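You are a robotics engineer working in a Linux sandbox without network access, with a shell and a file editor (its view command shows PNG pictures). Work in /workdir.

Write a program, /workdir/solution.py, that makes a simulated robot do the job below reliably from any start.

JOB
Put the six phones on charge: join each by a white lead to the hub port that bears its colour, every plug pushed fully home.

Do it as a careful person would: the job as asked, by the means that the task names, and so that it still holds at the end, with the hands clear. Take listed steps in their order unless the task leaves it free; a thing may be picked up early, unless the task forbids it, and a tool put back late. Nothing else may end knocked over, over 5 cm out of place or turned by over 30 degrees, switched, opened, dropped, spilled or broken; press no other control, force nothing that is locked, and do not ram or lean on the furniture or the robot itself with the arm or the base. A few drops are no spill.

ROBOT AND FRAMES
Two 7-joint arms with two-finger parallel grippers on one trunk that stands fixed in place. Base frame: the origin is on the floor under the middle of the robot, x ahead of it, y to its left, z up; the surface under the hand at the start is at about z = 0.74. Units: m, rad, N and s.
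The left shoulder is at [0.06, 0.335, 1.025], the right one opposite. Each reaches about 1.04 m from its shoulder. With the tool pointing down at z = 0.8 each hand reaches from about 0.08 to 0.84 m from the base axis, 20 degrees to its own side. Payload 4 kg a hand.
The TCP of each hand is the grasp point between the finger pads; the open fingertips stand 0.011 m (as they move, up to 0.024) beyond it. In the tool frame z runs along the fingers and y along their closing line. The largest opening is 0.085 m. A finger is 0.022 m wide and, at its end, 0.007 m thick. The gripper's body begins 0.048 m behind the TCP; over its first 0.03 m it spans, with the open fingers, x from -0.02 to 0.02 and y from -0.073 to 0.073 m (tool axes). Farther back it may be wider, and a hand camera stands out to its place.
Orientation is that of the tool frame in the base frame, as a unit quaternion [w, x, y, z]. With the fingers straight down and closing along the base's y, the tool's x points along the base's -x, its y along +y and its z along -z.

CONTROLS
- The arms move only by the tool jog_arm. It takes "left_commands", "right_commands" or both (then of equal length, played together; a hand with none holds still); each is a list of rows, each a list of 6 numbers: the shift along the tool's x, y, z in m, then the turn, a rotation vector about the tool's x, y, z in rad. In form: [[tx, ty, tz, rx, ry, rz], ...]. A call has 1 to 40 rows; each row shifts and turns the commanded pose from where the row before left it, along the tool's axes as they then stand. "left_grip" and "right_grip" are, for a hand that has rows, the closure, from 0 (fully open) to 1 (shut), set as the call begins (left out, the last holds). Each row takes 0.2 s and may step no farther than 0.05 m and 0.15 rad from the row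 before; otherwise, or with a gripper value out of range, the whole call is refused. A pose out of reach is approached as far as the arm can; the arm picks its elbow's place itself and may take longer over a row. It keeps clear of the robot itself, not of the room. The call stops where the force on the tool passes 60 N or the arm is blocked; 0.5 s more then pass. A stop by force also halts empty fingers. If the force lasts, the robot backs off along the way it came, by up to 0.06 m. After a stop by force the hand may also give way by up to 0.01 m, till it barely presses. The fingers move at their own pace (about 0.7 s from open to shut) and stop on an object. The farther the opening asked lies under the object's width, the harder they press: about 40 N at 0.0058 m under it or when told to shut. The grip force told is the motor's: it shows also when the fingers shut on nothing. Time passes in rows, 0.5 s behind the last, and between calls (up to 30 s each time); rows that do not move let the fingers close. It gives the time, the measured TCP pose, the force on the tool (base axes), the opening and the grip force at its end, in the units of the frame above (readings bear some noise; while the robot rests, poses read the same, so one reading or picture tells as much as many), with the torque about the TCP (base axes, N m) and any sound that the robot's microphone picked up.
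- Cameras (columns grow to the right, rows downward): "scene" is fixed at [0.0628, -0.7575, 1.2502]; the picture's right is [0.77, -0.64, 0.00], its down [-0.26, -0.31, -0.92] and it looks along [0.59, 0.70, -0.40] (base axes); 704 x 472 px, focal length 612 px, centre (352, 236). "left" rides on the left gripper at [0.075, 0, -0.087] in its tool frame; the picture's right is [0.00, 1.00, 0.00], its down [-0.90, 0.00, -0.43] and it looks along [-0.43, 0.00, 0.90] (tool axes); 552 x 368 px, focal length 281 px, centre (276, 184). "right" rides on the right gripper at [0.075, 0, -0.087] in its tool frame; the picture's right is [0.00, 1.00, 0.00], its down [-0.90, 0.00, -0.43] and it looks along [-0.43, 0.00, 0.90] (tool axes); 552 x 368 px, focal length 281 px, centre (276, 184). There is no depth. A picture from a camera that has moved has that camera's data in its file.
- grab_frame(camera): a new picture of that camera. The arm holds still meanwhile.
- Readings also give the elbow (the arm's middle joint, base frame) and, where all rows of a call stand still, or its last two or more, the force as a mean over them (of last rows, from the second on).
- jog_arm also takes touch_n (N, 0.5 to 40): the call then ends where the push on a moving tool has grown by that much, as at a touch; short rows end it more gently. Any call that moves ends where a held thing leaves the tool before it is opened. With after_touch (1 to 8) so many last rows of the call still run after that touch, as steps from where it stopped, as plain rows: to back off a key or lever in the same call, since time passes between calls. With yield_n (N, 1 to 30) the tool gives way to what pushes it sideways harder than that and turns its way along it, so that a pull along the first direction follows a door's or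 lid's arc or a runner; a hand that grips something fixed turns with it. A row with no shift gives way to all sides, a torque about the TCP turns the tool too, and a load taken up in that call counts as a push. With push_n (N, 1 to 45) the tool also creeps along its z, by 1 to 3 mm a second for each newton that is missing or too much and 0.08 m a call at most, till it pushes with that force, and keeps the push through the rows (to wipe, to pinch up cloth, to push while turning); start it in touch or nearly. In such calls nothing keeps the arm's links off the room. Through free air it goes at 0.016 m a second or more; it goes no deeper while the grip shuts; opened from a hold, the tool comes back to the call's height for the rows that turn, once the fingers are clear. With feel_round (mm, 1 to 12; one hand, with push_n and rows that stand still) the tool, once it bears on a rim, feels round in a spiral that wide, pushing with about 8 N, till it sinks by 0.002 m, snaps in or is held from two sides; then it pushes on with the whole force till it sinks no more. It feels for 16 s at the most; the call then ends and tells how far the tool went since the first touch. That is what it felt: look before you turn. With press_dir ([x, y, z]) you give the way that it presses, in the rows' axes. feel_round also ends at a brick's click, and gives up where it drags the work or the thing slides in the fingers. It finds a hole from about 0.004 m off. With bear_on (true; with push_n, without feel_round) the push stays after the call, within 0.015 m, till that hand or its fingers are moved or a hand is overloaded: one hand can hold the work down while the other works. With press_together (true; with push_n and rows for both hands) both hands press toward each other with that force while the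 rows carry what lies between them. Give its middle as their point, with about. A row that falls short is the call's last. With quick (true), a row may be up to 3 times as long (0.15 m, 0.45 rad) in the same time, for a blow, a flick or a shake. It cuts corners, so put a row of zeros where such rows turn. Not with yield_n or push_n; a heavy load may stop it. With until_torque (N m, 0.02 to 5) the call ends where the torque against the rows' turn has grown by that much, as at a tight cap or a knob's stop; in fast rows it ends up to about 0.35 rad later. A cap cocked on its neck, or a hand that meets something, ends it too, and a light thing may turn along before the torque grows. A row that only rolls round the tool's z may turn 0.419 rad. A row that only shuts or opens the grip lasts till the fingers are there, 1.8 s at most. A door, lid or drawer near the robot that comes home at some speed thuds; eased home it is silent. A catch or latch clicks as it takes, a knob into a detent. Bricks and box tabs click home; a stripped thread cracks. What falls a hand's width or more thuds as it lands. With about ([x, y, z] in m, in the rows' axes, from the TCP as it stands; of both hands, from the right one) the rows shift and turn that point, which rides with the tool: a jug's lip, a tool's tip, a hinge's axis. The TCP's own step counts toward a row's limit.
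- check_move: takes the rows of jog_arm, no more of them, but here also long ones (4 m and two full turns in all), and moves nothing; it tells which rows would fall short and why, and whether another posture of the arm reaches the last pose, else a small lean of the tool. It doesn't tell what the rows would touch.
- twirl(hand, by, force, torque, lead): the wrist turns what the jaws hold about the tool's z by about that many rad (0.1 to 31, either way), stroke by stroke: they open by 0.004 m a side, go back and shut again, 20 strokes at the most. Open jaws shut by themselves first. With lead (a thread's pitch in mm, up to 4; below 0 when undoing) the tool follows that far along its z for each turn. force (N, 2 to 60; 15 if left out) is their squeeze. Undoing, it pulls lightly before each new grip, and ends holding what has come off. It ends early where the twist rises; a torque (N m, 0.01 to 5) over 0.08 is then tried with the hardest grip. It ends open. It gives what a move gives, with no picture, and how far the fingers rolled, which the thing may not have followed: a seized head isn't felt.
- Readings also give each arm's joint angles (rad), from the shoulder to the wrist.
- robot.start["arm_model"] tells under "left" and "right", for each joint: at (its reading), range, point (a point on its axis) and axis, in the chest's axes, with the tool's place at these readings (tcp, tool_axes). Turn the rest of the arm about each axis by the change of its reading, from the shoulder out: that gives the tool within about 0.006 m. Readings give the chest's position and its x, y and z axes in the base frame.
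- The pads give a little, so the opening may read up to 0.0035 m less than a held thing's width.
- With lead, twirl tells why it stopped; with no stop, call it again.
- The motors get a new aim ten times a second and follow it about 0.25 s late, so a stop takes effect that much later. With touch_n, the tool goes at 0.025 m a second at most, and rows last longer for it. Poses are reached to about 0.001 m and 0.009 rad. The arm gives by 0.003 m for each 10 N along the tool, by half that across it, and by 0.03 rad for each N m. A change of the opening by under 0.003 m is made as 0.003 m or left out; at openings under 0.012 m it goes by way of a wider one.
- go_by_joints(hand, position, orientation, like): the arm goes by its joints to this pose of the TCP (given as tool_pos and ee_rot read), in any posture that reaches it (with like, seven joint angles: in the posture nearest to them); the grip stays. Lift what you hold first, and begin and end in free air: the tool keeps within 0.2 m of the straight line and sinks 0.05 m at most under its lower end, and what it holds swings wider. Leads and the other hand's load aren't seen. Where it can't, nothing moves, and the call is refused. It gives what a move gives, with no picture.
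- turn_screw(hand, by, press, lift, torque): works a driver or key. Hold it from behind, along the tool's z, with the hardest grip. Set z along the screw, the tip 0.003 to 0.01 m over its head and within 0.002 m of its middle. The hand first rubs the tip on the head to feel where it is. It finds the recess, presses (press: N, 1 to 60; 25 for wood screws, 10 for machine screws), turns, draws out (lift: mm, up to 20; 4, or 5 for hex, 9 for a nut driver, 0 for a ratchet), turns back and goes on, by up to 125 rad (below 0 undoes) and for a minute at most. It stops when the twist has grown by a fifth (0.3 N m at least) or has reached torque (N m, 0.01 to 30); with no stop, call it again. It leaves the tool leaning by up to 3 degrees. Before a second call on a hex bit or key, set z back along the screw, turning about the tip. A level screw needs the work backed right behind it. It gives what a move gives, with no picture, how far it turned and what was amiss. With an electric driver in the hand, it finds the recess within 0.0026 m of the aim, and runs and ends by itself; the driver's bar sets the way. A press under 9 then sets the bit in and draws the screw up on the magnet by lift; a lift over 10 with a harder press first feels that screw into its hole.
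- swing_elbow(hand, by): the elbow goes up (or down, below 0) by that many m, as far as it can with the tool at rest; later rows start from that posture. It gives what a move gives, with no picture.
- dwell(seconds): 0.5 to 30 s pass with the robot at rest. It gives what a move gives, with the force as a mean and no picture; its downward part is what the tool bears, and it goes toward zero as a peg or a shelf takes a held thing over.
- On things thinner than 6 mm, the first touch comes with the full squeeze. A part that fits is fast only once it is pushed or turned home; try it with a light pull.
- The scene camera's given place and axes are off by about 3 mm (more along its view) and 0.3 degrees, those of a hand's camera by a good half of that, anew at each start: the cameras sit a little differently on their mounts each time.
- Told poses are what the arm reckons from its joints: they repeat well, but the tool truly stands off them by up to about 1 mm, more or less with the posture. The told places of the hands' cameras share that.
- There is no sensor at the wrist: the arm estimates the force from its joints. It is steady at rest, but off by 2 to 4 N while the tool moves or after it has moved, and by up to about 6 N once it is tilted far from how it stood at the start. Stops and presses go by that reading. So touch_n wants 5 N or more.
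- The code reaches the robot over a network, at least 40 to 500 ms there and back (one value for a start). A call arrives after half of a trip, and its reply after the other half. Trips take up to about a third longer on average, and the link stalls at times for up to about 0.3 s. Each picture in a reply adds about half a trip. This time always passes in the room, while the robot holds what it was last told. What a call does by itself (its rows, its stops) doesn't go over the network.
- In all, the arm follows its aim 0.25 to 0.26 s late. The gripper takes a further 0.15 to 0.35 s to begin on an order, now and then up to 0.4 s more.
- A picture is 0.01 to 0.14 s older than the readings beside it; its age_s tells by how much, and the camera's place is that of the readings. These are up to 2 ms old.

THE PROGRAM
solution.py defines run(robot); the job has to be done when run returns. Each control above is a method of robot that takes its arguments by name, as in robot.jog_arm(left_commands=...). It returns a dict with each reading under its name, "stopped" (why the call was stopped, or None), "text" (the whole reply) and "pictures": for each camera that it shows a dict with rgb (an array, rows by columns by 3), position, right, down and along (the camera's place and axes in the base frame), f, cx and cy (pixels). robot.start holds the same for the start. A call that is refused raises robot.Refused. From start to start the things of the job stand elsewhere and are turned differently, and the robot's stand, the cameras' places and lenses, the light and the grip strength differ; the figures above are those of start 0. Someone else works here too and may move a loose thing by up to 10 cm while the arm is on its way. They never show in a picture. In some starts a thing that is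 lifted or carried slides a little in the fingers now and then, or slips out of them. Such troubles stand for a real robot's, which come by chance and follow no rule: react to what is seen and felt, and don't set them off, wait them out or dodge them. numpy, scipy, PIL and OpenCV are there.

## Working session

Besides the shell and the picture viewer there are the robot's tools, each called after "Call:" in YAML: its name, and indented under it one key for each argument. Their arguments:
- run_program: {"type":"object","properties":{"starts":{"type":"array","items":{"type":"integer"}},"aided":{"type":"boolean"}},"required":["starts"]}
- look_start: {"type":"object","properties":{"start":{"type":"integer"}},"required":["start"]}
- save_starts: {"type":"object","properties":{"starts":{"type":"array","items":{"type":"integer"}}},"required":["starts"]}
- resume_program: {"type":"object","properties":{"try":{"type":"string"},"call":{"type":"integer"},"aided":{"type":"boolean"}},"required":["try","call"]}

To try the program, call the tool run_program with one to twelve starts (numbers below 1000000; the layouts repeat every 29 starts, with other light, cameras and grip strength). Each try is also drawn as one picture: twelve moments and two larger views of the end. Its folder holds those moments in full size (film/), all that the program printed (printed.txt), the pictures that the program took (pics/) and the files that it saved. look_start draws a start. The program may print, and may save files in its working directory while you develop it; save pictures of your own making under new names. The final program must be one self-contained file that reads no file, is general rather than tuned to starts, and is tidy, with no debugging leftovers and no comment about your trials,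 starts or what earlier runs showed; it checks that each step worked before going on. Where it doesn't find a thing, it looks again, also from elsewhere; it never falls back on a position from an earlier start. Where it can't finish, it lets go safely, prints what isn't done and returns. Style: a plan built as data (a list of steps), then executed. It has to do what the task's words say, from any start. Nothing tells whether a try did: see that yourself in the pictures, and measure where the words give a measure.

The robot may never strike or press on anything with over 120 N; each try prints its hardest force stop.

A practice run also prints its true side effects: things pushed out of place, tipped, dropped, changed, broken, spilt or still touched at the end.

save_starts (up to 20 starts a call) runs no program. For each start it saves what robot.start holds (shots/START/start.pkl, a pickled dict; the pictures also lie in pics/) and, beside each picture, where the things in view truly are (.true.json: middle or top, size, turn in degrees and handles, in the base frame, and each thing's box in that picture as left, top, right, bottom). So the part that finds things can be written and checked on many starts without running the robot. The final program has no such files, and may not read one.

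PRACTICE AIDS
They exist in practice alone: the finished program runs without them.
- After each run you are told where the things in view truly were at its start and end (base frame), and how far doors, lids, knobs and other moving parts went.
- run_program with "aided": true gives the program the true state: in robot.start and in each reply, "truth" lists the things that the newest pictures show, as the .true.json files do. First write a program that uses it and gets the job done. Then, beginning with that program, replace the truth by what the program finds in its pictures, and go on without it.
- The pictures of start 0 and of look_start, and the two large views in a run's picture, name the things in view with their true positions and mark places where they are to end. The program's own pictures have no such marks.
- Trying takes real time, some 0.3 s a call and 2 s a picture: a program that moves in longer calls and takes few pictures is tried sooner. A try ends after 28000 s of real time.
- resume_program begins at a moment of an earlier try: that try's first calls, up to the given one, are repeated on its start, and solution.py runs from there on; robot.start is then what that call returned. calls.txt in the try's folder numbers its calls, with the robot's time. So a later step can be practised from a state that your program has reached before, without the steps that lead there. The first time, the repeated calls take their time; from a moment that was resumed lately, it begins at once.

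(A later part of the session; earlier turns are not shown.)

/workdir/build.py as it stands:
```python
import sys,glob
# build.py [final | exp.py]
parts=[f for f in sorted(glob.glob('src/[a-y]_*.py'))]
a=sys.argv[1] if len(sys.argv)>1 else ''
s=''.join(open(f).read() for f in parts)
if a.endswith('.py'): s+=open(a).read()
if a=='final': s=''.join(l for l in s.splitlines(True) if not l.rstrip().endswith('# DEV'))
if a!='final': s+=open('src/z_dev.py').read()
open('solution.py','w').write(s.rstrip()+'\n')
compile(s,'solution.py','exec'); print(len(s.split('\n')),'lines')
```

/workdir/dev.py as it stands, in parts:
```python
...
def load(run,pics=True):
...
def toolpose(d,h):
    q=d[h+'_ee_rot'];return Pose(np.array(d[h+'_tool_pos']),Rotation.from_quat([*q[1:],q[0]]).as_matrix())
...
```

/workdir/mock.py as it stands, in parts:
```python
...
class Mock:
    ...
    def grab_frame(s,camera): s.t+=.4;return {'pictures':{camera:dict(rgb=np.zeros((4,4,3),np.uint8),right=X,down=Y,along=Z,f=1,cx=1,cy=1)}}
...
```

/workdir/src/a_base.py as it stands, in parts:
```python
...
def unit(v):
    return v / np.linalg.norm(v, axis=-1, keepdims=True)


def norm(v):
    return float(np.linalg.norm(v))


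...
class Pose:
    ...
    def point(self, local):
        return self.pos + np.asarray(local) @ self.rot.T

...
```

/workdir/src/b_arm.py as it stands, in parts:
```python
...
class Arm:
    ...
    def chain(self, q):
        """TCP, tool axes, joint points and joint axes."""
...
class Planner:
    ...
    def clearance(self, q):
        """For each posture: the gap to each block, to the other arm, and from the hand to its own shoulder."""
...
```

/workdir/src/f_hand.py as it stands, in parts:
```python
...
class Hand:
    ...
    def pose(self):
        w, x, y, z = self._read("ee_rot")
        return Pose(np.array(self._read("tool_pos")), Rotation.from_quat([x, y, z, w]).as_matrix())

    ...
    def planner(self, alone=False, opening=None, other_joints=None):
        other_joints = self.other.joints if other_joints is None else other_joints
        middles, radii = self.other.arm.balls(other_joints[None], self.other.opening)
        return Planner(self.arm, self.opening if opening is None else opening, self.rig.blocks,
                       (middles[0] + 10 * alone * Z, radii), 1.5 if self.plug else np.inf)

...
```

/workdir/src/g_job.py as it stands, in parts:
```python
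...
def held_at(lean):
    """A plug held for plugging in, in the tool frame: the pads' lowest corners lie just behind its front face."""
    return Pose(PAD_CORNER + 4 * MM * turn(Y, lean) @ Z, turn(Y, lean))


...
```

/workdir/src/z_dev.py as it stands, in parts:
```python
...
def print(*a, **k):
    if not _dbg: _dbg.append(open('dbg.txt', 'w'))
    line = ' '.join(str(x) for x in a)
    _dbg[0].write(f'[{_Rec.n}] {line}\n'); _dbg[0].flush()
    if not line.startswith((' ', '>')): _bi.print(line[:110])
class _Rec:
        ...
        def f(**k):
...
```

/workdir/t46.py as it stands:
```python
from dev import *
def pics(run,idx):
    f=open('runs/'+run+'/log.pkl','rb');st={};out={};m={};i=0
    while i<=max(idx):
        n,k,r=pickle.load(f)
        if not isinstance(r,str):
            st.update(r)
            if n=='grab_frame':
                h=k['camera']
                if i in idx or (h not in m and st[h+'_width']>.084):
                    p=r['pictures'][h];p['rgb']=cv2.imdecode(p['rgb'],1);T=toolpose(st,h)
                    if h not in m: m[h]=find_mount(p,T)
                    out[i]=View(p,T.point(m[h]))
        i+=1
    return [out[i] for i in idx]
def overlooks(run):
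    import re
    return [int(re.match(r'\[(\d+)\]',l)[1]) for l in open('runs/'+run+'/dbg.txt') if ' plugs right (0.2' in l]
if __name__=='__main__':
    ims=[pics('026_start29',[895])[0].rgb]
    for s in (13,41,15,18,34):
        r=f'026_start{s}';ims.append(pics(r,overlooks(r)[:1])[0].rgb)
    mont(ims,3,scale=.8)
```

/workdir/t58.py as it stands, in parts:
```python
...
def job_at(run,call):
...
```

```bash
cd /workdir && export OMP_NUM_THREADS=1 OPENBLAS_NUM_THREADS=1 && cat > t64.py <<'EOF'
from dev import *
import re
rows=[]
for run in sorted(glob.glob('runs/033_*')+glob.glob('runs/029_*')):
    L=load(run,False);steps=[(int(m[1]),m[2]) for m in (re.match(r'\[(\d+)\] > (.*) [\d.]+$',l) for l in open(run+'/dbg.txt')) if m]
    st={}
    for i,(n,k,r) in enumerate(L):
        if isinstance(r,str): continue
        st.update({a:b for a,b in r.items() if a not in('pictures','truth')})
        name=([s for c,s in steps if c<i] or [''])[-1]
        if n=='go_by_joints' and 'into the phone' in name and st['right_width']<.0135:
            T={h:toolpose(st,h) for h in('left','right')};P={h:T[h]*held_at(35) for h in T}
            B={h:P[h].point([0,0,-.05]) for h in T}
            rows.append((run[5:],i,name[5],k['hand'][0],T['left'],T['right'],np.array(st['left_ft_force']),np.array(st['right_ft_force']),np.array(st['left_joint angles']),np.array(st['right_joint angles']),bool(r.get('stopped'))))
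pickle.dump([(a,b,c,d,(e.pos,e.rot),(f.pos,f.rot),*g) for a,b,c,d,e,f,*g in rows],open('rows.pkl','wb'))
print(len(rows))
EOF
python3 t64.py; cat > t65.py <<'EOF'
from dev import *
rows=[(a,b,c,d,Pose(*e),Pose(*f),*g) for a,b,c,d,e,f,*g in pickle.load(open('rows.pkl','rb'))]
def back(T,d=.04): return (T*held_at(35)).point([0,0,-d])
out=[]
for run,i,port,h,Tl,Tr,fl,fr,ql,qr,stop in rows:
    still=fl if h=='r' else fr
    u=unit(back(Tl)-back(Tr))
    out.append((norm(still),run,i,port,h,round(norm(Tl.pos-Tr.pos),3),round(norm(back(Tl)-back(Tr)),3),(u@Tr.rot).round(1),(-u@Tl.rot).round(1),fl,fr,qr[5].round(2),stop))
for o in sorted(out,key=lambda o:-o[0])[:14]: print(*o[1:])
print()
for o in out:
    if o[1]=='033_start121' and 245<o[2]<258: print(*o[1:])
D=np.array([o[5] for o in out]);print(np.histogram(D,[0,.2,.25,.28,.3,.32,.34,.36,.38,.45]))
print('flips'); 
for a,b in zip(out,out[1:]):
    if a[1]==b[1] and a[3]==b[3] and a[11]*b[11]<0: print(*b[1:9],a[5])
EOF
python3 t65.py | cut -c1-200
```

```text
2386
029_start27 216 2 r 0.223 0.224 [ 0.7  0.5 -0.5] [-0.4  0.9  0.3] [-3.1  2.9  5.8] [-1.5  0.9 -1.7] -0.92 False
029_start27 215 2 r 0.217 0.213 [ 0.1  1.  -0.1] [-0.7  0.6  0.5] [-2.7  3.2  5.5] [-1.7  0.5 -0.2] 0.1 False
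029_start27 212 2 r 0.242 0.237 [-0.4  0.7  0.6] [-0.8  0.3  0.5] [-2.5  3.2  5.5] [-1.8 -0.5 -0.5] 0.88 False
029_start27 214 2 r 0.248 0.243 [0.1 1.  0. ] [-0.7  0.6  0.3] [-2.5  3.   5.5] [-1.7 -0.1 -1.8] 0.36 False
029_start27 211 2 r 0.239 0.232 [-0.6  0.4  0.7] [-0.8  0.1  0.5] [-2.4  3.2  5.4] [-0.4 -0.4 -0.8] 1.11 False
029_start27 213 2 r 0.242 0.238 [-0.   1.   0.3] [-0.8  0.5  0.3] [-2.5  3.1  5.4] [-2.8 -0.2 -1.4] 0.6 False
029_start27 357 3 r 0.293 0.289 [ 0.1  1.  -0.1] [-0.6  0.6  0.4] [-1.2  3.3  5.4] [-1.5 -0.3 -2.4] 0.25 False
029_start27 356 3 r 0.285 0.28 [-0.1  1.   0.2] [-0.7  0.5  0.5] [-0.9  3.1  5.5] [-1.6 -0.6 -1.4] 0.59 False
029_start27 355 3 r 0.276 0.271 [-0.4  0.8  0.5] [-0.8  0.3  0.5] [-1.3  2.7  5.4] [-1.7  0.7 -2.1] 0.95 False
029_start27 358 3 r 0.36 0.357 [ 0.3  0.9 -0.4] [-0.6  0.7  0.3] [-0.2  3.3  5.1] [-1.8 -0.6 -2. ] -0.14 False
029_start27 359 3 r 0.377 0.375 [ 0.5  0.7 -0.5] [-0.6  0.8  0.3] [-0.3  3.5  4.8] [-2.  -0.3  0.4] -0.52 False
029_start27 210 2 r 0.289 0.28 [-0.8  0.   0.6] [-0.8  0.   0.6] [-1.8  3.3  4.6] [ 0.1  0.5 -1.1] 1.34 False
029_start28 740 5 r 0.267 0.265 [ 0.4  0.9 -0.2] [-0.8  0.5  0.5] [-3.7  0.5  4.5] [ 1.5  1.  -0.4] -0.81 False
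029_start28 742 5 r 0.262 0.26 [ 0.2  0.9 -0.4] [-0.6  0.4  0.7] [-3.9  0.5  4.3] [2.2 0.9 0.3] -0.72 False

033_start121 246 2 r 0.254 0.244 [-0.6  0.6  0.5] [-0.9  0.2  0.4] [ 0.4  0.2 -1.1] [ 0.1 -1.6 -0.8] 1.39 False
033_start121 247 2 r 0.2 0.195 [0.  0.9 0.4] [-0.8  0.5  0.1] [-0.4  1.6  0.2] [ 0.6 -0.2 -0.2] 1.22 False
033_start121 248 2 r 0.15 0.152 [0.9 0.5 0. ] [-0.4  0.8 -0.4] [-0.5  1.  -0.6] [ 1.9 -0.7  1.2] 1.07 False
033_start121 249 2 l 0.365 0.358 [-0.2  0.9  0.4] [-0.8 -0.5  0.3] [ 1.3  0.2 -1.3] [ 1.8 -0.3  1.2] 1.07 False
033_start121 250 2 r 0.301 0.297 [-0.1  0.8  0.6] [-0.8 -0.5  0.3] [ 0.9 -0.1 -1.3] [ 0.8 -1.5  0.6] 0.73 False
033_start121 251 2 r 0.29 0.287 [0.  0.8 0.5] [-0.9 -0.4  0.3] [ 0.2  1.4 -1.1] [1.5 0.1 1.2] 0.38 False
033_start121 252 2 r 0.334 0.33 [0.  0.9 0.3] [-0.8 -0.5  0.4] [ 1.3 -1.9 -0.3] [ 4.9 -5.5 -0.1] 0.04 False
033_start121 253 2 r 0.32 0.319 [0.3 0.8 0.6] [-0.9 -0.5  0.1] [3.5 0.4 1. ] [ 2.7  6.5 -2.3] -0.25 True
033_start121 254 2 r 0.331 0.33 [0.5 0.7 0.5] [-0.9 -0.4  0. ] [0.6 1.  0.4] [ 0.7 -1.6  0.4] -0.5 False
033_start121 255 2 r 0.315 0.314 [0.5 0.8 0.4] [-0.9 -0.4  0.1] [0.  1.4 0.3] [ 2.6 -0.4  1.5] -0.73 False
033_start121 256 2 r 0.277 0.274 [0.2 0.9 0.3] [-0.9 -0.4  0.3] [0.2 0.4 0.1] [ 2.8  0.2 -0.4] -0.95 False
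033_start121 257 2 r 0.247 0.243 [ 0.2  1.  -0.1] [-0.8 -0.3  0.5] [ 0.2  0.  -0.3] [ 1.8 -0.5  1.2] -1.19 False
(array([260, 792, 764, 285, 127,  69,  53,  28,   8]), array([0.  , 0.2 , 0.25, 0.28, 0.3 , 0.32, 0.34, 0.36, 0.38, 0.45]))
flips
029_start14 96 1 r 0.275 0.276 [ 0.6  0.4 -0.6] [-0.2  1.   0.1] 0.203
029_start14 248 2 r 0.297 0.292 [-0.1  1.   0.2] [-0.7 -0.5  0.5] 0.272
029_start14 388 3 r 0.277 0.275 [ 0.3  0.8 -0.5] [-0.4  0.9  0.3] 0.225
029_start21 122 1 r 0.197 0.194 [ 0.1  0.9 -0.4] [-0.3  0.9  0.4] 0.199
029_start21 278 2 r 0.369 0.367 [0.3 0.9 0.4] [-0.9 -0.4  0.2] 0.343
029_start21 429 3 r 0.187 0.185 [ 0.3  0.8 -0.5] [-0.4  0.9  0.3] 0.202
029_start21 590 4 r 0.323 0.319 [-0.   1.   0.1] [-0.7  0.4  0.5] 0.317
029_start21 735 5 r 0.212 0.207 [-0.2  0.9  0.3] [-0.8 -0.3  0.5] 0.181
029_start21 912 6 r 0.23 0.227 [0.2 0.9 0.3] [-0.9 -0.3  0.3] 0.209
029_start22 112 1 r 0.194 0.191 [ 0.1  1.  -0.2] [-0.5  0.8  0.2] 0.194
029_start22 282 2 r 0.309 0.304 [-0.1  1.   0.2] [-0.7 -0.5  0.5] 0.294
029_start22 483 3 r 0.291 0.291 [ 0.6  0.6 -0.6] [-0.4  0.9  0.2] 0.221
029_start22 629 4 r 0.22 0.216 [-0.3  0.8  0.4] [-0.7 -0.5  0.5] 0.224
029_start22 788 5 r 0.229 0.225 [ 0.1  1.  -0.1] [-0.8 -0.1  0.6] 0.195
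029_start22 986 6 r 0.222 0.218 [0.1 1.  0.2] [-0.8 -0.3  0.4] 0.192
029_start23 81 1 r 0.259 0.259 [ 0.5  0.6 -0.6] [-0.3  0.9  0.2] 0.22
029_start23 210 2 r 0.231 0.228 [ 0.4  0.8 -0.5] [-0.5  0.8  0.2] 0.19
029_start23 370 3 r 0.321 0.319 [ 0.3  0.8 -0.4] [-0.6  0.8  0.3] 0.266
029_start23 514 4 r 0.32 0.316 [ 0.2  0.9 -0.3] [-0.7  0.6  0.4] 0.276
029_start23 652 5 r 0.281 0.275 [ 0.1  1.  -0.1] [-0.9 -0.1  0.5] 0.235
029_start23 785 6 r 0.338 0.334 [ 0.1  1.  -0.2] [-0.7  0.5  0.6] 0.329
029_start24 104 1 r 0.234 0.239 [ 0.8 -0.  -0.6] [ 0.  1. -0.] 0.183
029_start24 251 2 r 0.297 0.293 [-0.1  1.   0.2] [-0.7 -0.5  0.5] 0.277
029_start24 400 3 r 0.29 0.288 [ 0.4  0.8 -0.6] [-0.4  0.9  0.3] 0.234
029_start24 561 4 r 0.227 0.223 [0.1 1.  0.3] [-0.9 -0.4  0.4] 0.205
029_start24 705 5 r 0.238 0.234 [ 0.1  1.  -0.2] [-0.7  0.4  0.5] 0.18
029_start24 969 6 r 0.245 0.24 [ 0.2  1.  -0.1] [-0.8  0.4  0.5] 0.221
029_start25 116 1 r 0.288 0.288 [ 0.6  0.6 -0.6] [-0.4  0.9  0.2] 0.222
029_start25 258 2 r 0.222 0.22 [ 0.4  0.7 -0.5] [-0.4  0.9  0.2] 0.179
029_start26 88 1 r 0.299 0.295 [0.1 1.  0. ] [-0.8 -0.2  0.5] 0.324
029_start26 231 2 r 0.37 0.367 [0.3 0.9 0.4] [-0.9 -0.4  0.2] 0.344
029_start26 390 3 r 0.196 0.196 [ 0.5  0.7 -0.6] [-0.2  1.   0.2] 0.192
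029_start26 680 4 r 0.314 0.309 [-0.1  1.   0.1] [-0.8  0.4  0.5] 0.311
029_start26 823 5 r 0.193 0.188 [-0.5  0.7  0.6] [-0.7 -0.5  0.5] 0.186
029_start26 1004 6 r 0.23 0.226 [0.2 0.9 0.3] [-0.9 -0.3  0.3] 0.21
029_start27 82 1 r 0.303 0.301 [ 0.5  0.7 -0.5] [-0.5  0.9  0.2] 0.245
029_start27 216 2 r 0.223 0.224 [ 0.7  0.5 -0.5] [-0.4  0.9  0.3] 0.217
029_start27 358 3 r 0.36 0.357 [ 0.3  0.9 -0.4] [-0.6  0.7  0.3] 0.293
029_start27 498 4 r 0.356 0.353 [ 0.3  0.9 -0.3] [-0.7  0.6  0.4] 0.303
029_start27 641 5 r 0.282 0.278 [ 0.1  1.  -0.1] [-0.9 -0.1  0.5] 0.216
029_start27 783 6 r 0.27 0.266 [ 0.1  1.  -0. ] [-0.8 -0.3  0.5] 0.218
029_start28 93 1 r 0.255 0.256 [ 0.6  0.5 -0.6] [-0.2  1.   0. ] 0.189
029_start28 243 2 r 0.299 0.294 [-0.1  1.   0.2] [-0.7 -0.5  0.5] 0.259
029_start28 403 3 r 0.301 0.298 [ 0.4  0.7 -0.5] [-0.5  0.9  0.2] 0.235
029_start28 562 4 r 0.206 0.201 [-0.3  0.8  0.5] [-0.7 -0.5  0.5] 0.195
029_start28 737 5 r 0.237 0.233 [ 0.1  1.  -0.3] [-0.7  0.5  0.5] 0.178
029_start28 887 6 r 0.227 0.223 [0.1 1.  0.1] [-0.9  0.3  0.4] 0.177
029_start29 82 1 r 0.261 0.261 [ 0.5  0.6 -0.6] [-0.3  0.9  0.2] 0.22
029_start29 238 2 r 0.307 0.302 [-0.1  1.   0.2] [-0.7 -0.5  0.5] 0.268
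029_start29 372 3 r 0.321 0.318 [ 0.3  0.8 -0.4] [-0.5  0.8  0.3] 0.265
029_start29 515 4 r 0.272 0.267 [-0.2  0.9  0.3] [-0.7  0.4  0.6] 0.275
029_start29 656 5 r 0.283 0.278 [ 0.1  1.  -0.1] [-0.9 -0.1  0.5] 0.235
029_start32 92 1 r 0.344 0.34 [-0.1  1.   0.2] [-0.8 -0.3  0.5] 0.374
029_start32 243 2 r 0.353 0.348 [-0.   1.   0.2] [-0.8 -0.4  0.5] 0.343
029_start32 390 3 r 0.195 0.194 [ 0.6  0.6 -0.5] [-0.3  0.9 -0.1] 0.173
029_start32 548 4 r 0.285 0.281 [-0.   1.   0.1] [-0.7  0.4  0.5] 0.286
029_start32 687 5 r 0.229 0.224 [-0.2  0.9  0.3] [-0.8 -0.4  0.5] 0.232
029_start32 855 6 r 0.334 0.331 [0.2 1.  0. ] [-0.8  0.5  0.4] 0.323
029_start34 103 1 r 0.295 0.29 [ 0.1  1.  -0.1] [-0.9 -0.2  0.5] 0.296
029_start34 256 2 r 0.359 0.356 [0.3 0.9 0.3] [-0.9 -0.4  0.2] 0.335
029_start34 432 3 r 0.24 0.235 [-0.2  0.9  0.3] [-0.8 -0.4  0.5] 0.246
029_start34 584 4 r 0.316 0.311 [-0.3  0.9  0.3] [-0.7  0.3  0.6] 0.3
029_start34 745 5 r 0.242 0.236 [-0.1  1.  -0.2] [-0.7 -0.1  0.7] 0.21
033_start116 89 1 r 0.266 0.263 [ 0.4  0.7 -0.6] [-0.4  0.9  0.1] 0.218
033_start116 226 2 r 0.218 0.216 [ 0.4  0.7 -0.5] [-0.4  0.9  0.2] 0.189
033_start116 361 3 r 0.32 0.317 [ 0.3  0.8 -0.5] [-0.5  0.8  0.3] 0.263
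033_start116 510 4 r 0.309 0.306 [ 0.2  0.9 -0.4] [-0.6  0.7  0.5] 0.277
033_start116 651 5 r 0.236 0.232 [-0.2  0.9  0.3] [-0.8 -0.4  0.5] 0.216
033_start116 838 6 r 0.249 0.244 [-0.  1.  0.] [-0.8 -0.3  0.5] 0.231
033_start117 87 1 r 0.196 0.196 [ 0.6  0.6 -0.5] [-0.4  0.9 -0.1] 0.176
033_start117 258 2 r 0.31 0.305 [-0.1  1.   0.2] [-0.7 -0.5  0.5] 0.294
033_start117 449 3 r 0.224 0.219 [-0.2  0.9  0.3] [-0.8 -0.4  0.5] 0.215
033_start117 592 4 r 0.222 0.217 [-0.3  0.8  0.5] [-0.7 -0.5  0.5] 0.228
033_start117 835 5 r 0.227 0.223 [ 0.1  1.  -0.1] [-0.8 -0.1  0.6] 0.194
033_start117 1096 6 r 0.277 0.274 [ 0.2  0.9 -0.5] [-0.5  0.8  0.4] 0.228
033_start118 89 1 r 0.19 0.188 [ 0.1  1.  -0.3] [-0.4  0.9  0.3] 0.186
033_start118 248 2 r 0.288 0.284 [-0.   1.   0.2] [-0.8 -0.4  0.5] 0.316
033_start118 397 3 r 0.261 0.262 [ 0.6  0.4 -0.7] [-0.1  1.   0. ] 0.187
033_start118 549 4 r 0.307 0.302 [-0.4  0.8  0.5] [-0.8  0.2  0.6] 0.299
033_start118 707 5 r 0.161 0.158 [-0.2  0.5  0.9] [-0.7 -0.6  0.3] 0.185
033_start118 860 6 r 0.193 0.189 [-0.5  0.6  0.6] [-0.6 -0.7  0.5] 0.19
033_start119 90 1 r 0.344 0.34 [-0.1  1.   0.2] [-0.8 -0.3  0.5] 0.374
033_start119 240 2 r 0.132 0.13 [0.3 0.9 0.2] [-0.8  0.7  0. ] 0.151
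033_start119 394 3 r 0.195 0.193 [ 0.1  0.9 -0.4] [-0.3  0.9  0.3] 0.199
033_start119 559 4 r 0.288 0.283 [-0.   1.   0.1] [-0.7  0.4  0.5] 0.289
033_start119 711 5 r 0.259 0.253 [ 0.1  1.  -0.1] [-0.9 -0.1  0.5] 0.227
033_start119 866 6 r 0.323 0.318 [-0.1  1.   0.1] [-0.7  0.4  0.5] 0.318
033_start120 89 1 r 0.245 0.248 [ 0.8  0.3 -0.6] [-0.1  1.  -0.1] 0.173
033_start120 234 2 r 0.317 0.313 [-0.1  0.9  0.3] [-0.7 -0.5  0.5] 0.305
033_start120 389 3 r 0.275 0.273 [ 0.5  0.7 -0.6] [-0.4  0.9  0.1] 0.216
033_start120 552 4 r 0.233 0.23 [0.1 0.9 0.4] [-0.8 -0.4  0.4] 0.223
033_start120 697 5 r 0.24 0.236 [0.2 1.  0. ] [-0.8  0.4  0.4] 0.194
033_start120 850 6 r 0.19 0.185 [-0.3  0.9  0.4] [-0.8 -0.   0.6] 0.173
033_start121 102 1 r 0.297 0.293 [ 0.1  1.  -0.1] [-0.9 -0.2  0.5] 0.3
033_start121 253 2 r 0.32 0.319 [0.3 0.8 0.6] [-0.9 -0.5  0.1] 0.334
033_start121 434 3 r 0.24 0.24 [ 0.6  0.5 -0.6] [-0.3  1.   0. ] 0.181
033_start121 594 4 r 0.313 0.307 [-0.3  0.9  0.3] [-0.7  0.3  0.6] 0.298
033_start121 755 5 r 0.209 0.205 [-0.2  0.9  0.3] [-0.8 -0.4  0.5] 0.2
033_start121 889 6 r 0.305 0.299 [-0.7 -0.2 -0.7] [-0.  0.  1.] 0.347
033_start121 900 6 r 0.198 0.193 [-0.6  0.5  0.7] [-0.6 -0.7  0.5] 0.192
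033_start122 101 1 r 0.315 0.31 [-0.1  1.   0.1] [-0.8 -0.3  0.5] 0.3
033_start122 253 2 r 0.316 0.312 [-0.1  0.9  0.3] [-0.7 -0.5  0.5] 0.301
033_start122 439 3 r 0.265 0.265 [ 0.6  0.6 -0.6] [-0.3  0.9  0.2] 0.204
033_start122 601 4 r 0.234 0.23 [0.1 0.9 0.3] [-0.8 -0.4  0.4] 0.222
033_start122 748 5 r 0.243 0.24 [ 0.2  1.  -0.1] [-0.8  0.4  0.5] 0.196
033_start122 886 6 r 0.233 0.23 [0.2 1.  0.2] [-0.9  0.2  0.4] 0.193
033_start123 93 1 r 0.332 0.329 [ 0.3  0.8 -0.4] [-0.6  0.8  0.3] 0.272
033_start124 93 1 r 0.303 0.298 [0.1 1.  0. ] [-0.8 -0.2  0.5] 0.324
033_start124 266 2 r 0.286 0.282 [-0.   1.   0.2] [-0.8 -0.4  0.5] 0.317
033_start124 415 3 r 0.267 0.268 [ 0.6  0.4 -0.7] [-0.1  1.   0. ] 0.193
033_start124 580 4 r 0.323 0.319 [-0.   1.   0.1] [-0.7  0.4  0.5] 0.299
033_start124 725 5 r 0.212 0.207 [-0.2  0.9  0.3] [-0.8 -0.4  0.5] 0.186
033_start124 876 6 r 0.194 0.189 [-0.5  0.5  0.7] [-0.6 -0.7  0.5] 0.191
033_start125 94 1 r 0.239 0.241 [ 0.7  0.3 -0.6] [-0.1  1.  -0.1] 0.174
033_start125 240 2 r 0.316 0.313 [-0.1  0.9  0.3] [-0.7 -0.5  0.5] 0.301
033_start125 400 3 r 0.28 0.28 [ 0.6  0.6 -0.6] [-0.3  0.9  0.2] 0.218
033_start125 555 4 r 0.235 0.231 [0.1 0.9 0.3] [-0.9 -0.4  0.4] 0.221
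033_start125 713 5 r 0.248 0.244 [ 0.2  1.  -0.1] [-0.8  0.4  0.5] 0.195
033_start125 864 6 r 0.193 0.188 [-0.3  0.8  0.5] [-0.8 -0.1  0.6] 0.173
033_start126 95 1 r 0.193 0.192 [ 0.6  0.6 -0.5] [-0.4  0.9 -0.1] 0.174
033_start126 264 2 r 0.307 0.303 [-0.1  1.   0.2] [-0.7 -0.5  0.5] 0.288
033_start126 427 3 r 0.286 0.286 [ 0.5  0.6 -0.6] [-0.3  0.9  0.2] 0.22
033_start126 580 4 r 0.222 0.218 [-0.3  0.8  0.5] [-0.7 -0.5  0.5] 0.225
033_start126 759 5 r 0.261 0.258 [ 0.3  0.9 -0. ] [-0.9 -0.1  0.4] 0.236
033_start126 906 6 r 0.228 0.224 [0.1 1.  0. ] [-0.8 -0.3  0.5] 0.192
033_start127 85 1 r 0.196 0.193 [ 0.2  1.  -0.2] [-0.5  0.8  0.2] 0.195
033_start127 232 2 r 0.308 0.304 [-0.1  1.   0.2] [-0.7 -0.5  0.5] 0.292
033_start127 388 3 r 0.269 0.267 [ 0.5  0.7 -0.6] [-0.4  0.9  0.1] 0.206
033_start127 545 4 r 0.223 0.218 [-0.3  0.8  0.4] [-0.7 -0.5  0.5] 0.225
033_start127 692 5 r 0.266 0.264 [ 0.4  0.9 -0.3] [-0.8 -0.1  0.6] 0.196
033_start127 832 6 r 0.192 0.188 [-0.3  0.8  0.5] [-0.7 -0.5  0.5] 0.161
```

```bash
cd /workdir && cat > solution.py <<'EOF'
import cv2, numpy as np
def run(robot):
    ims = []
    for c in ("scene", "left", "right"):
        p = robot.grab_frame(camera=c)["pictures"][c]["rgb"]
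        ims.append(cv2.resize(p, (704, 472))[..., ::-1])
    cv2.imwrite("three.png", np.vstack([np.hstack(ims[:2]), np.hstack([ims[2], 0 * ims[2]])]))
EOF
```

```text
(no output)
```

Call:
resume_program:
  try: "033_start121"
  call: 252

```text
start 121: the program ran to its end; ended at 519 s after 3 calls; force stops 0; side effects: charge lead a is still touched; charge lead b is still touched; charge lead b does not stay where it was left; picture: runs/034_start121/film.png
truly, at the start (base frame, m): white charging lead middle [0.505, 0.361, 0.742]; large lead plug middle [0.621, 0.407, 0.744], turned -69.0 degrees; small lead plug middle [0.635, 0.368, 0.743], turned -69.0 degrees; white charging lead middle [0.3, 0.276, 0.742]; large lead plug middle [0.422, 0.316, 0.744], turned -81.0 degrees; small lead plug middle [0.428, 0.274, 0.743], turned -81.0 degrees; white charging lead middle [0.537, 0.158, 0.742]; large lead plug middle [0.59, 0.1, 0.744], turned -78.0 degrees; small lead plug middle [0.599, 0.059, 0.743], turned -78.0 degrees; white charging lead middle [0.459, -0.195, 0.742]; large lead plug middle [0.59, -0.183, 0.744], turned -117.0 degrees; small lead plug middle [0.57, -0.221, 0.743], turned -117.0 degrees; white charging lead middle [0.311, -0.192, 0.743]; large lead plug middle [0.441, -0.171, 0.744], turned -101.0 degrees; small lead plug middle [0.432, -0.211, 0.743], turned -101.0 degrees; white charging lead middle [0.513, -0.28, 0.742]
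truly, at the end (base frame, m): white charging lead middle [0.495, 0.116, 0.849]; large lead plug middle [0.372, 0.105, 0.793], turned -91.0 degrees; small lead plug middle [0.512, 0.088, 0.929], turned -88.0 degrees; white charging lead middle [0.467, 0.148, 1.113]; large lead plug middle [0.415, 0.321, 1.061], turned -151.0 degrees; small lead plug middle [0.444, -0.002, 1.125], turned -71.0 degrees; white charging lead middle [0.537, 0.158, 0.742]; large lead plug middle [0.59, 0.1, 0.744], turned -78.0 degrees; small lead plug middle [0.599, 0.059, 0.743], turned -78.0 degrees; white charging lead middle [0.459, -0.195, 0.742]; large lead plug middle [0.59, -0.183, 0.744], turned -117.0 degrees; small lead plug middle [0.57, -0.221, 0.743], turned -117.0 degrees; white charging lead middle [0.311, -0.192, 0.743]; large lead plug middle [0.441, -0.171, 0.744], turned -101.0 degrees; small lead plug middle [0.432, -0.211, 0.743], turned -101.0 degrees; white charging lead middle [0.513, -0.28, 0.742]
```

View /workdir/runs/034_start121/three.png

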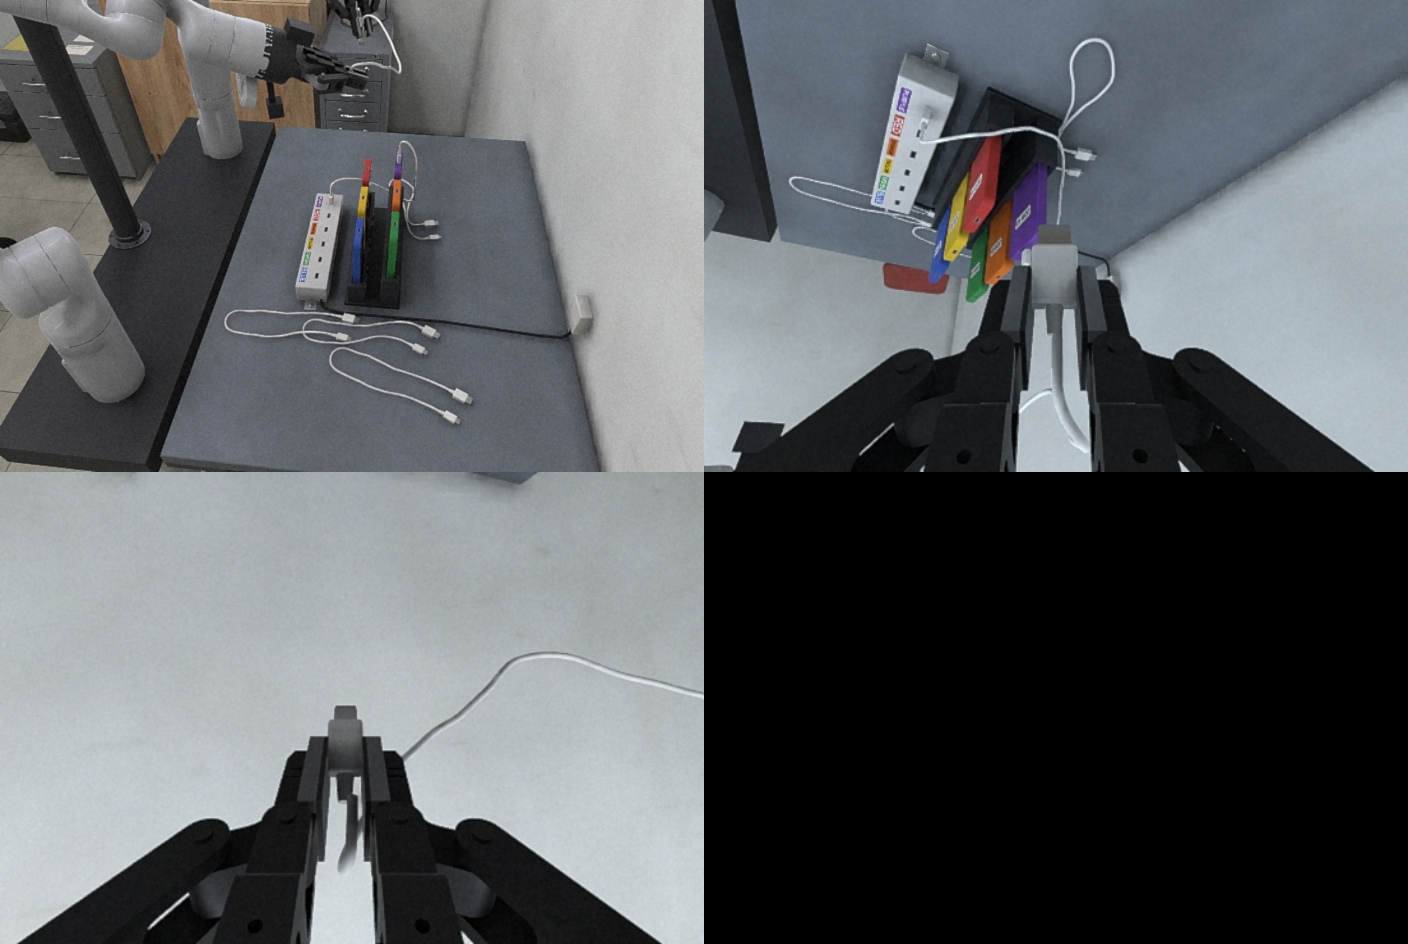

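```bash
cd /workdir && python3 build.py
```

```text
2178 lines
```

```bash
cd /workdir && export OMP_NUM_THREADS=1 OPENBLAS_NUM_THREADS=1 && cat > t66.py <<'EOF'
from t58 import *
j=job_at('033_start121',252);L,R=j.rig.hands
q0=R.joints;q1=np.array([-0.303,-0.216,-1.2,2.184,-1.284,-0.481,-2.377]);q=np.linspace(q0,q1,9)
tcp,tool,pts,_=R.arm.chain(q);pl=R.planner()
print(np.linalg.norm(tcp-L.pose.pos,axis=1).round(3));print(pl.clearance(q).min(0).round(3));print(tool[:,:,2].round(2)[[0,4,8]]);print(pts[4].round(2))
# all two-handed legs of all runs: the greatest distance on the way
rows=[(a,b,c,d,Pose(*e),Pose(*f),*g) for a,b,c,d,e,f,*g in pickle.load(open('rows.pkl','rb'))]
out=[]
for a,b in zip(rows,rows[1:]):
    if a[0]==b[0] and b[1]==a[1]+1:
        h=b[3];A=(L if h=='l' else R).arm;k=8 if h=='l' else 9;t,o=A.chain(np.linspace(a[k],b[k],7))[:2];t=t-t[0]+a[4 if h=='l' else 5].pos
        other=b[5 if h=='l' else 4];d=np.linalg.norm(t-other.pos,axis=1);m=d.argmax()
        u=unit(other.pos-t[m]);out.append((d.max().round(3),b[0],b[1],h,m,(u@o[m]).round(1),(-u@other.rot).round(1),b[10]))
for o in sorted(out,key=lambda o:-o[0])[:45]:
    if o[4]>0: print(*o)
EOF
python3 t66.py
```

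```text
[0.334 0.337 0.341 0.346 0.35  0.354 0.358 0.361 0.363]
[0.056 0.302 0.294 0.219 0.23  0.214 0.228 0.218 0.227 0.308 0.167 0.321 0.358 0.139 0.264 0.24 ]
[[ 0.87  0.3  -0.39]
 [ 0.9   0.33 -0.3 ]
 [ 0.91  0.33 -0.24]]
[[ 0.06 -0.33  0.9 ]
 [ 0.06 -0.33  1.02]
 [-0.01 -0.3   1.22]
 [-0.09 -0.26  1.41]
 [ 0.07 -0.16  1.32]
 [ 0.15 -0.11  1.27]
 [ 0.3  -0.05  1.22]]
0.384 033_start119 868 r 6 [ 0.4  0.9 -0.3] [-0.7  0.6  0.4] False
0.38 029_start32 239 l 6 [-0.8 -0.5  0.3] [-0.2  0.9  0.4] False
0.38 033_start119 244 l 6 [-0.8 -0.5  0.3] [-0.2  0.9  0.4] False
0.379 029_start27 359 r 5 [ 0.4  0.7 -0.5] [-0.6  0.8  0.3] False
0.379 033_start124 582 r 5 [ 0.4  0.9 -0.3] [-0.7  0.6  0.4] False
0.377 029_start21 592 r 6 [ 0.4  0.9 -0.3] [-0.7  0.6  0.4] False
0.375 033_start119 89 l 6 [-0.8 -0.4  0.5] [-0.3  0.9  0.2] False
0.374 029_start26 232 r 3 [0.3 0.9 0.4] [-0.9 -0.4  0.2] False
0.374 029_start32 91 l 6 [-0.8 -0.4  0.5] [-0.3  0.9  0.2] False
0.372 029_start21 279 r 2 [0.3 0.9 0.4] [-0.9 -0.4  0.2] False
0.371 029_start26 231 r 6 [0.3 0.9 0.4] [-0.9 -0.4  0.2] False
0.369 029_start21 278 r 6 [0.3 0.9 0.4] [-0.9 -0.4  0.2] False
0.367 029_start23 786 r 6 [ 0.4  0.8 -0.4] [-0.7  0.5  0.5] False
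0.366 029_start21 275 l 6 [-0.8 -0.5  0.3] [-0.2  0.9  0.4] False
0.366 029_start26 228 l 6 [-0.8 -0.5  0.3] [-0.2  0.9  0.4] False
0.366 029_start34 252 l 6 [-0.8 -0.5  0.3] [-0.2  0.9  0.4] False
0.366 029_start34 587 r 6 [ 0.3  0.9 -0.3] [-0.7  0.6  0.4] False
0.366 029_start34 588 r 2 [ 0.4  0.9 -0.3] [-0.7  0.6  0.4] False
0.365 033_start121 249 l 6 [-0.8 -0.5  0.3] [-0.2  0.9  0.4] False
0.364 033_start124 581 r 6 [ 0.2  1.  -0.2] [-0.7  0.5  0.4] False
```

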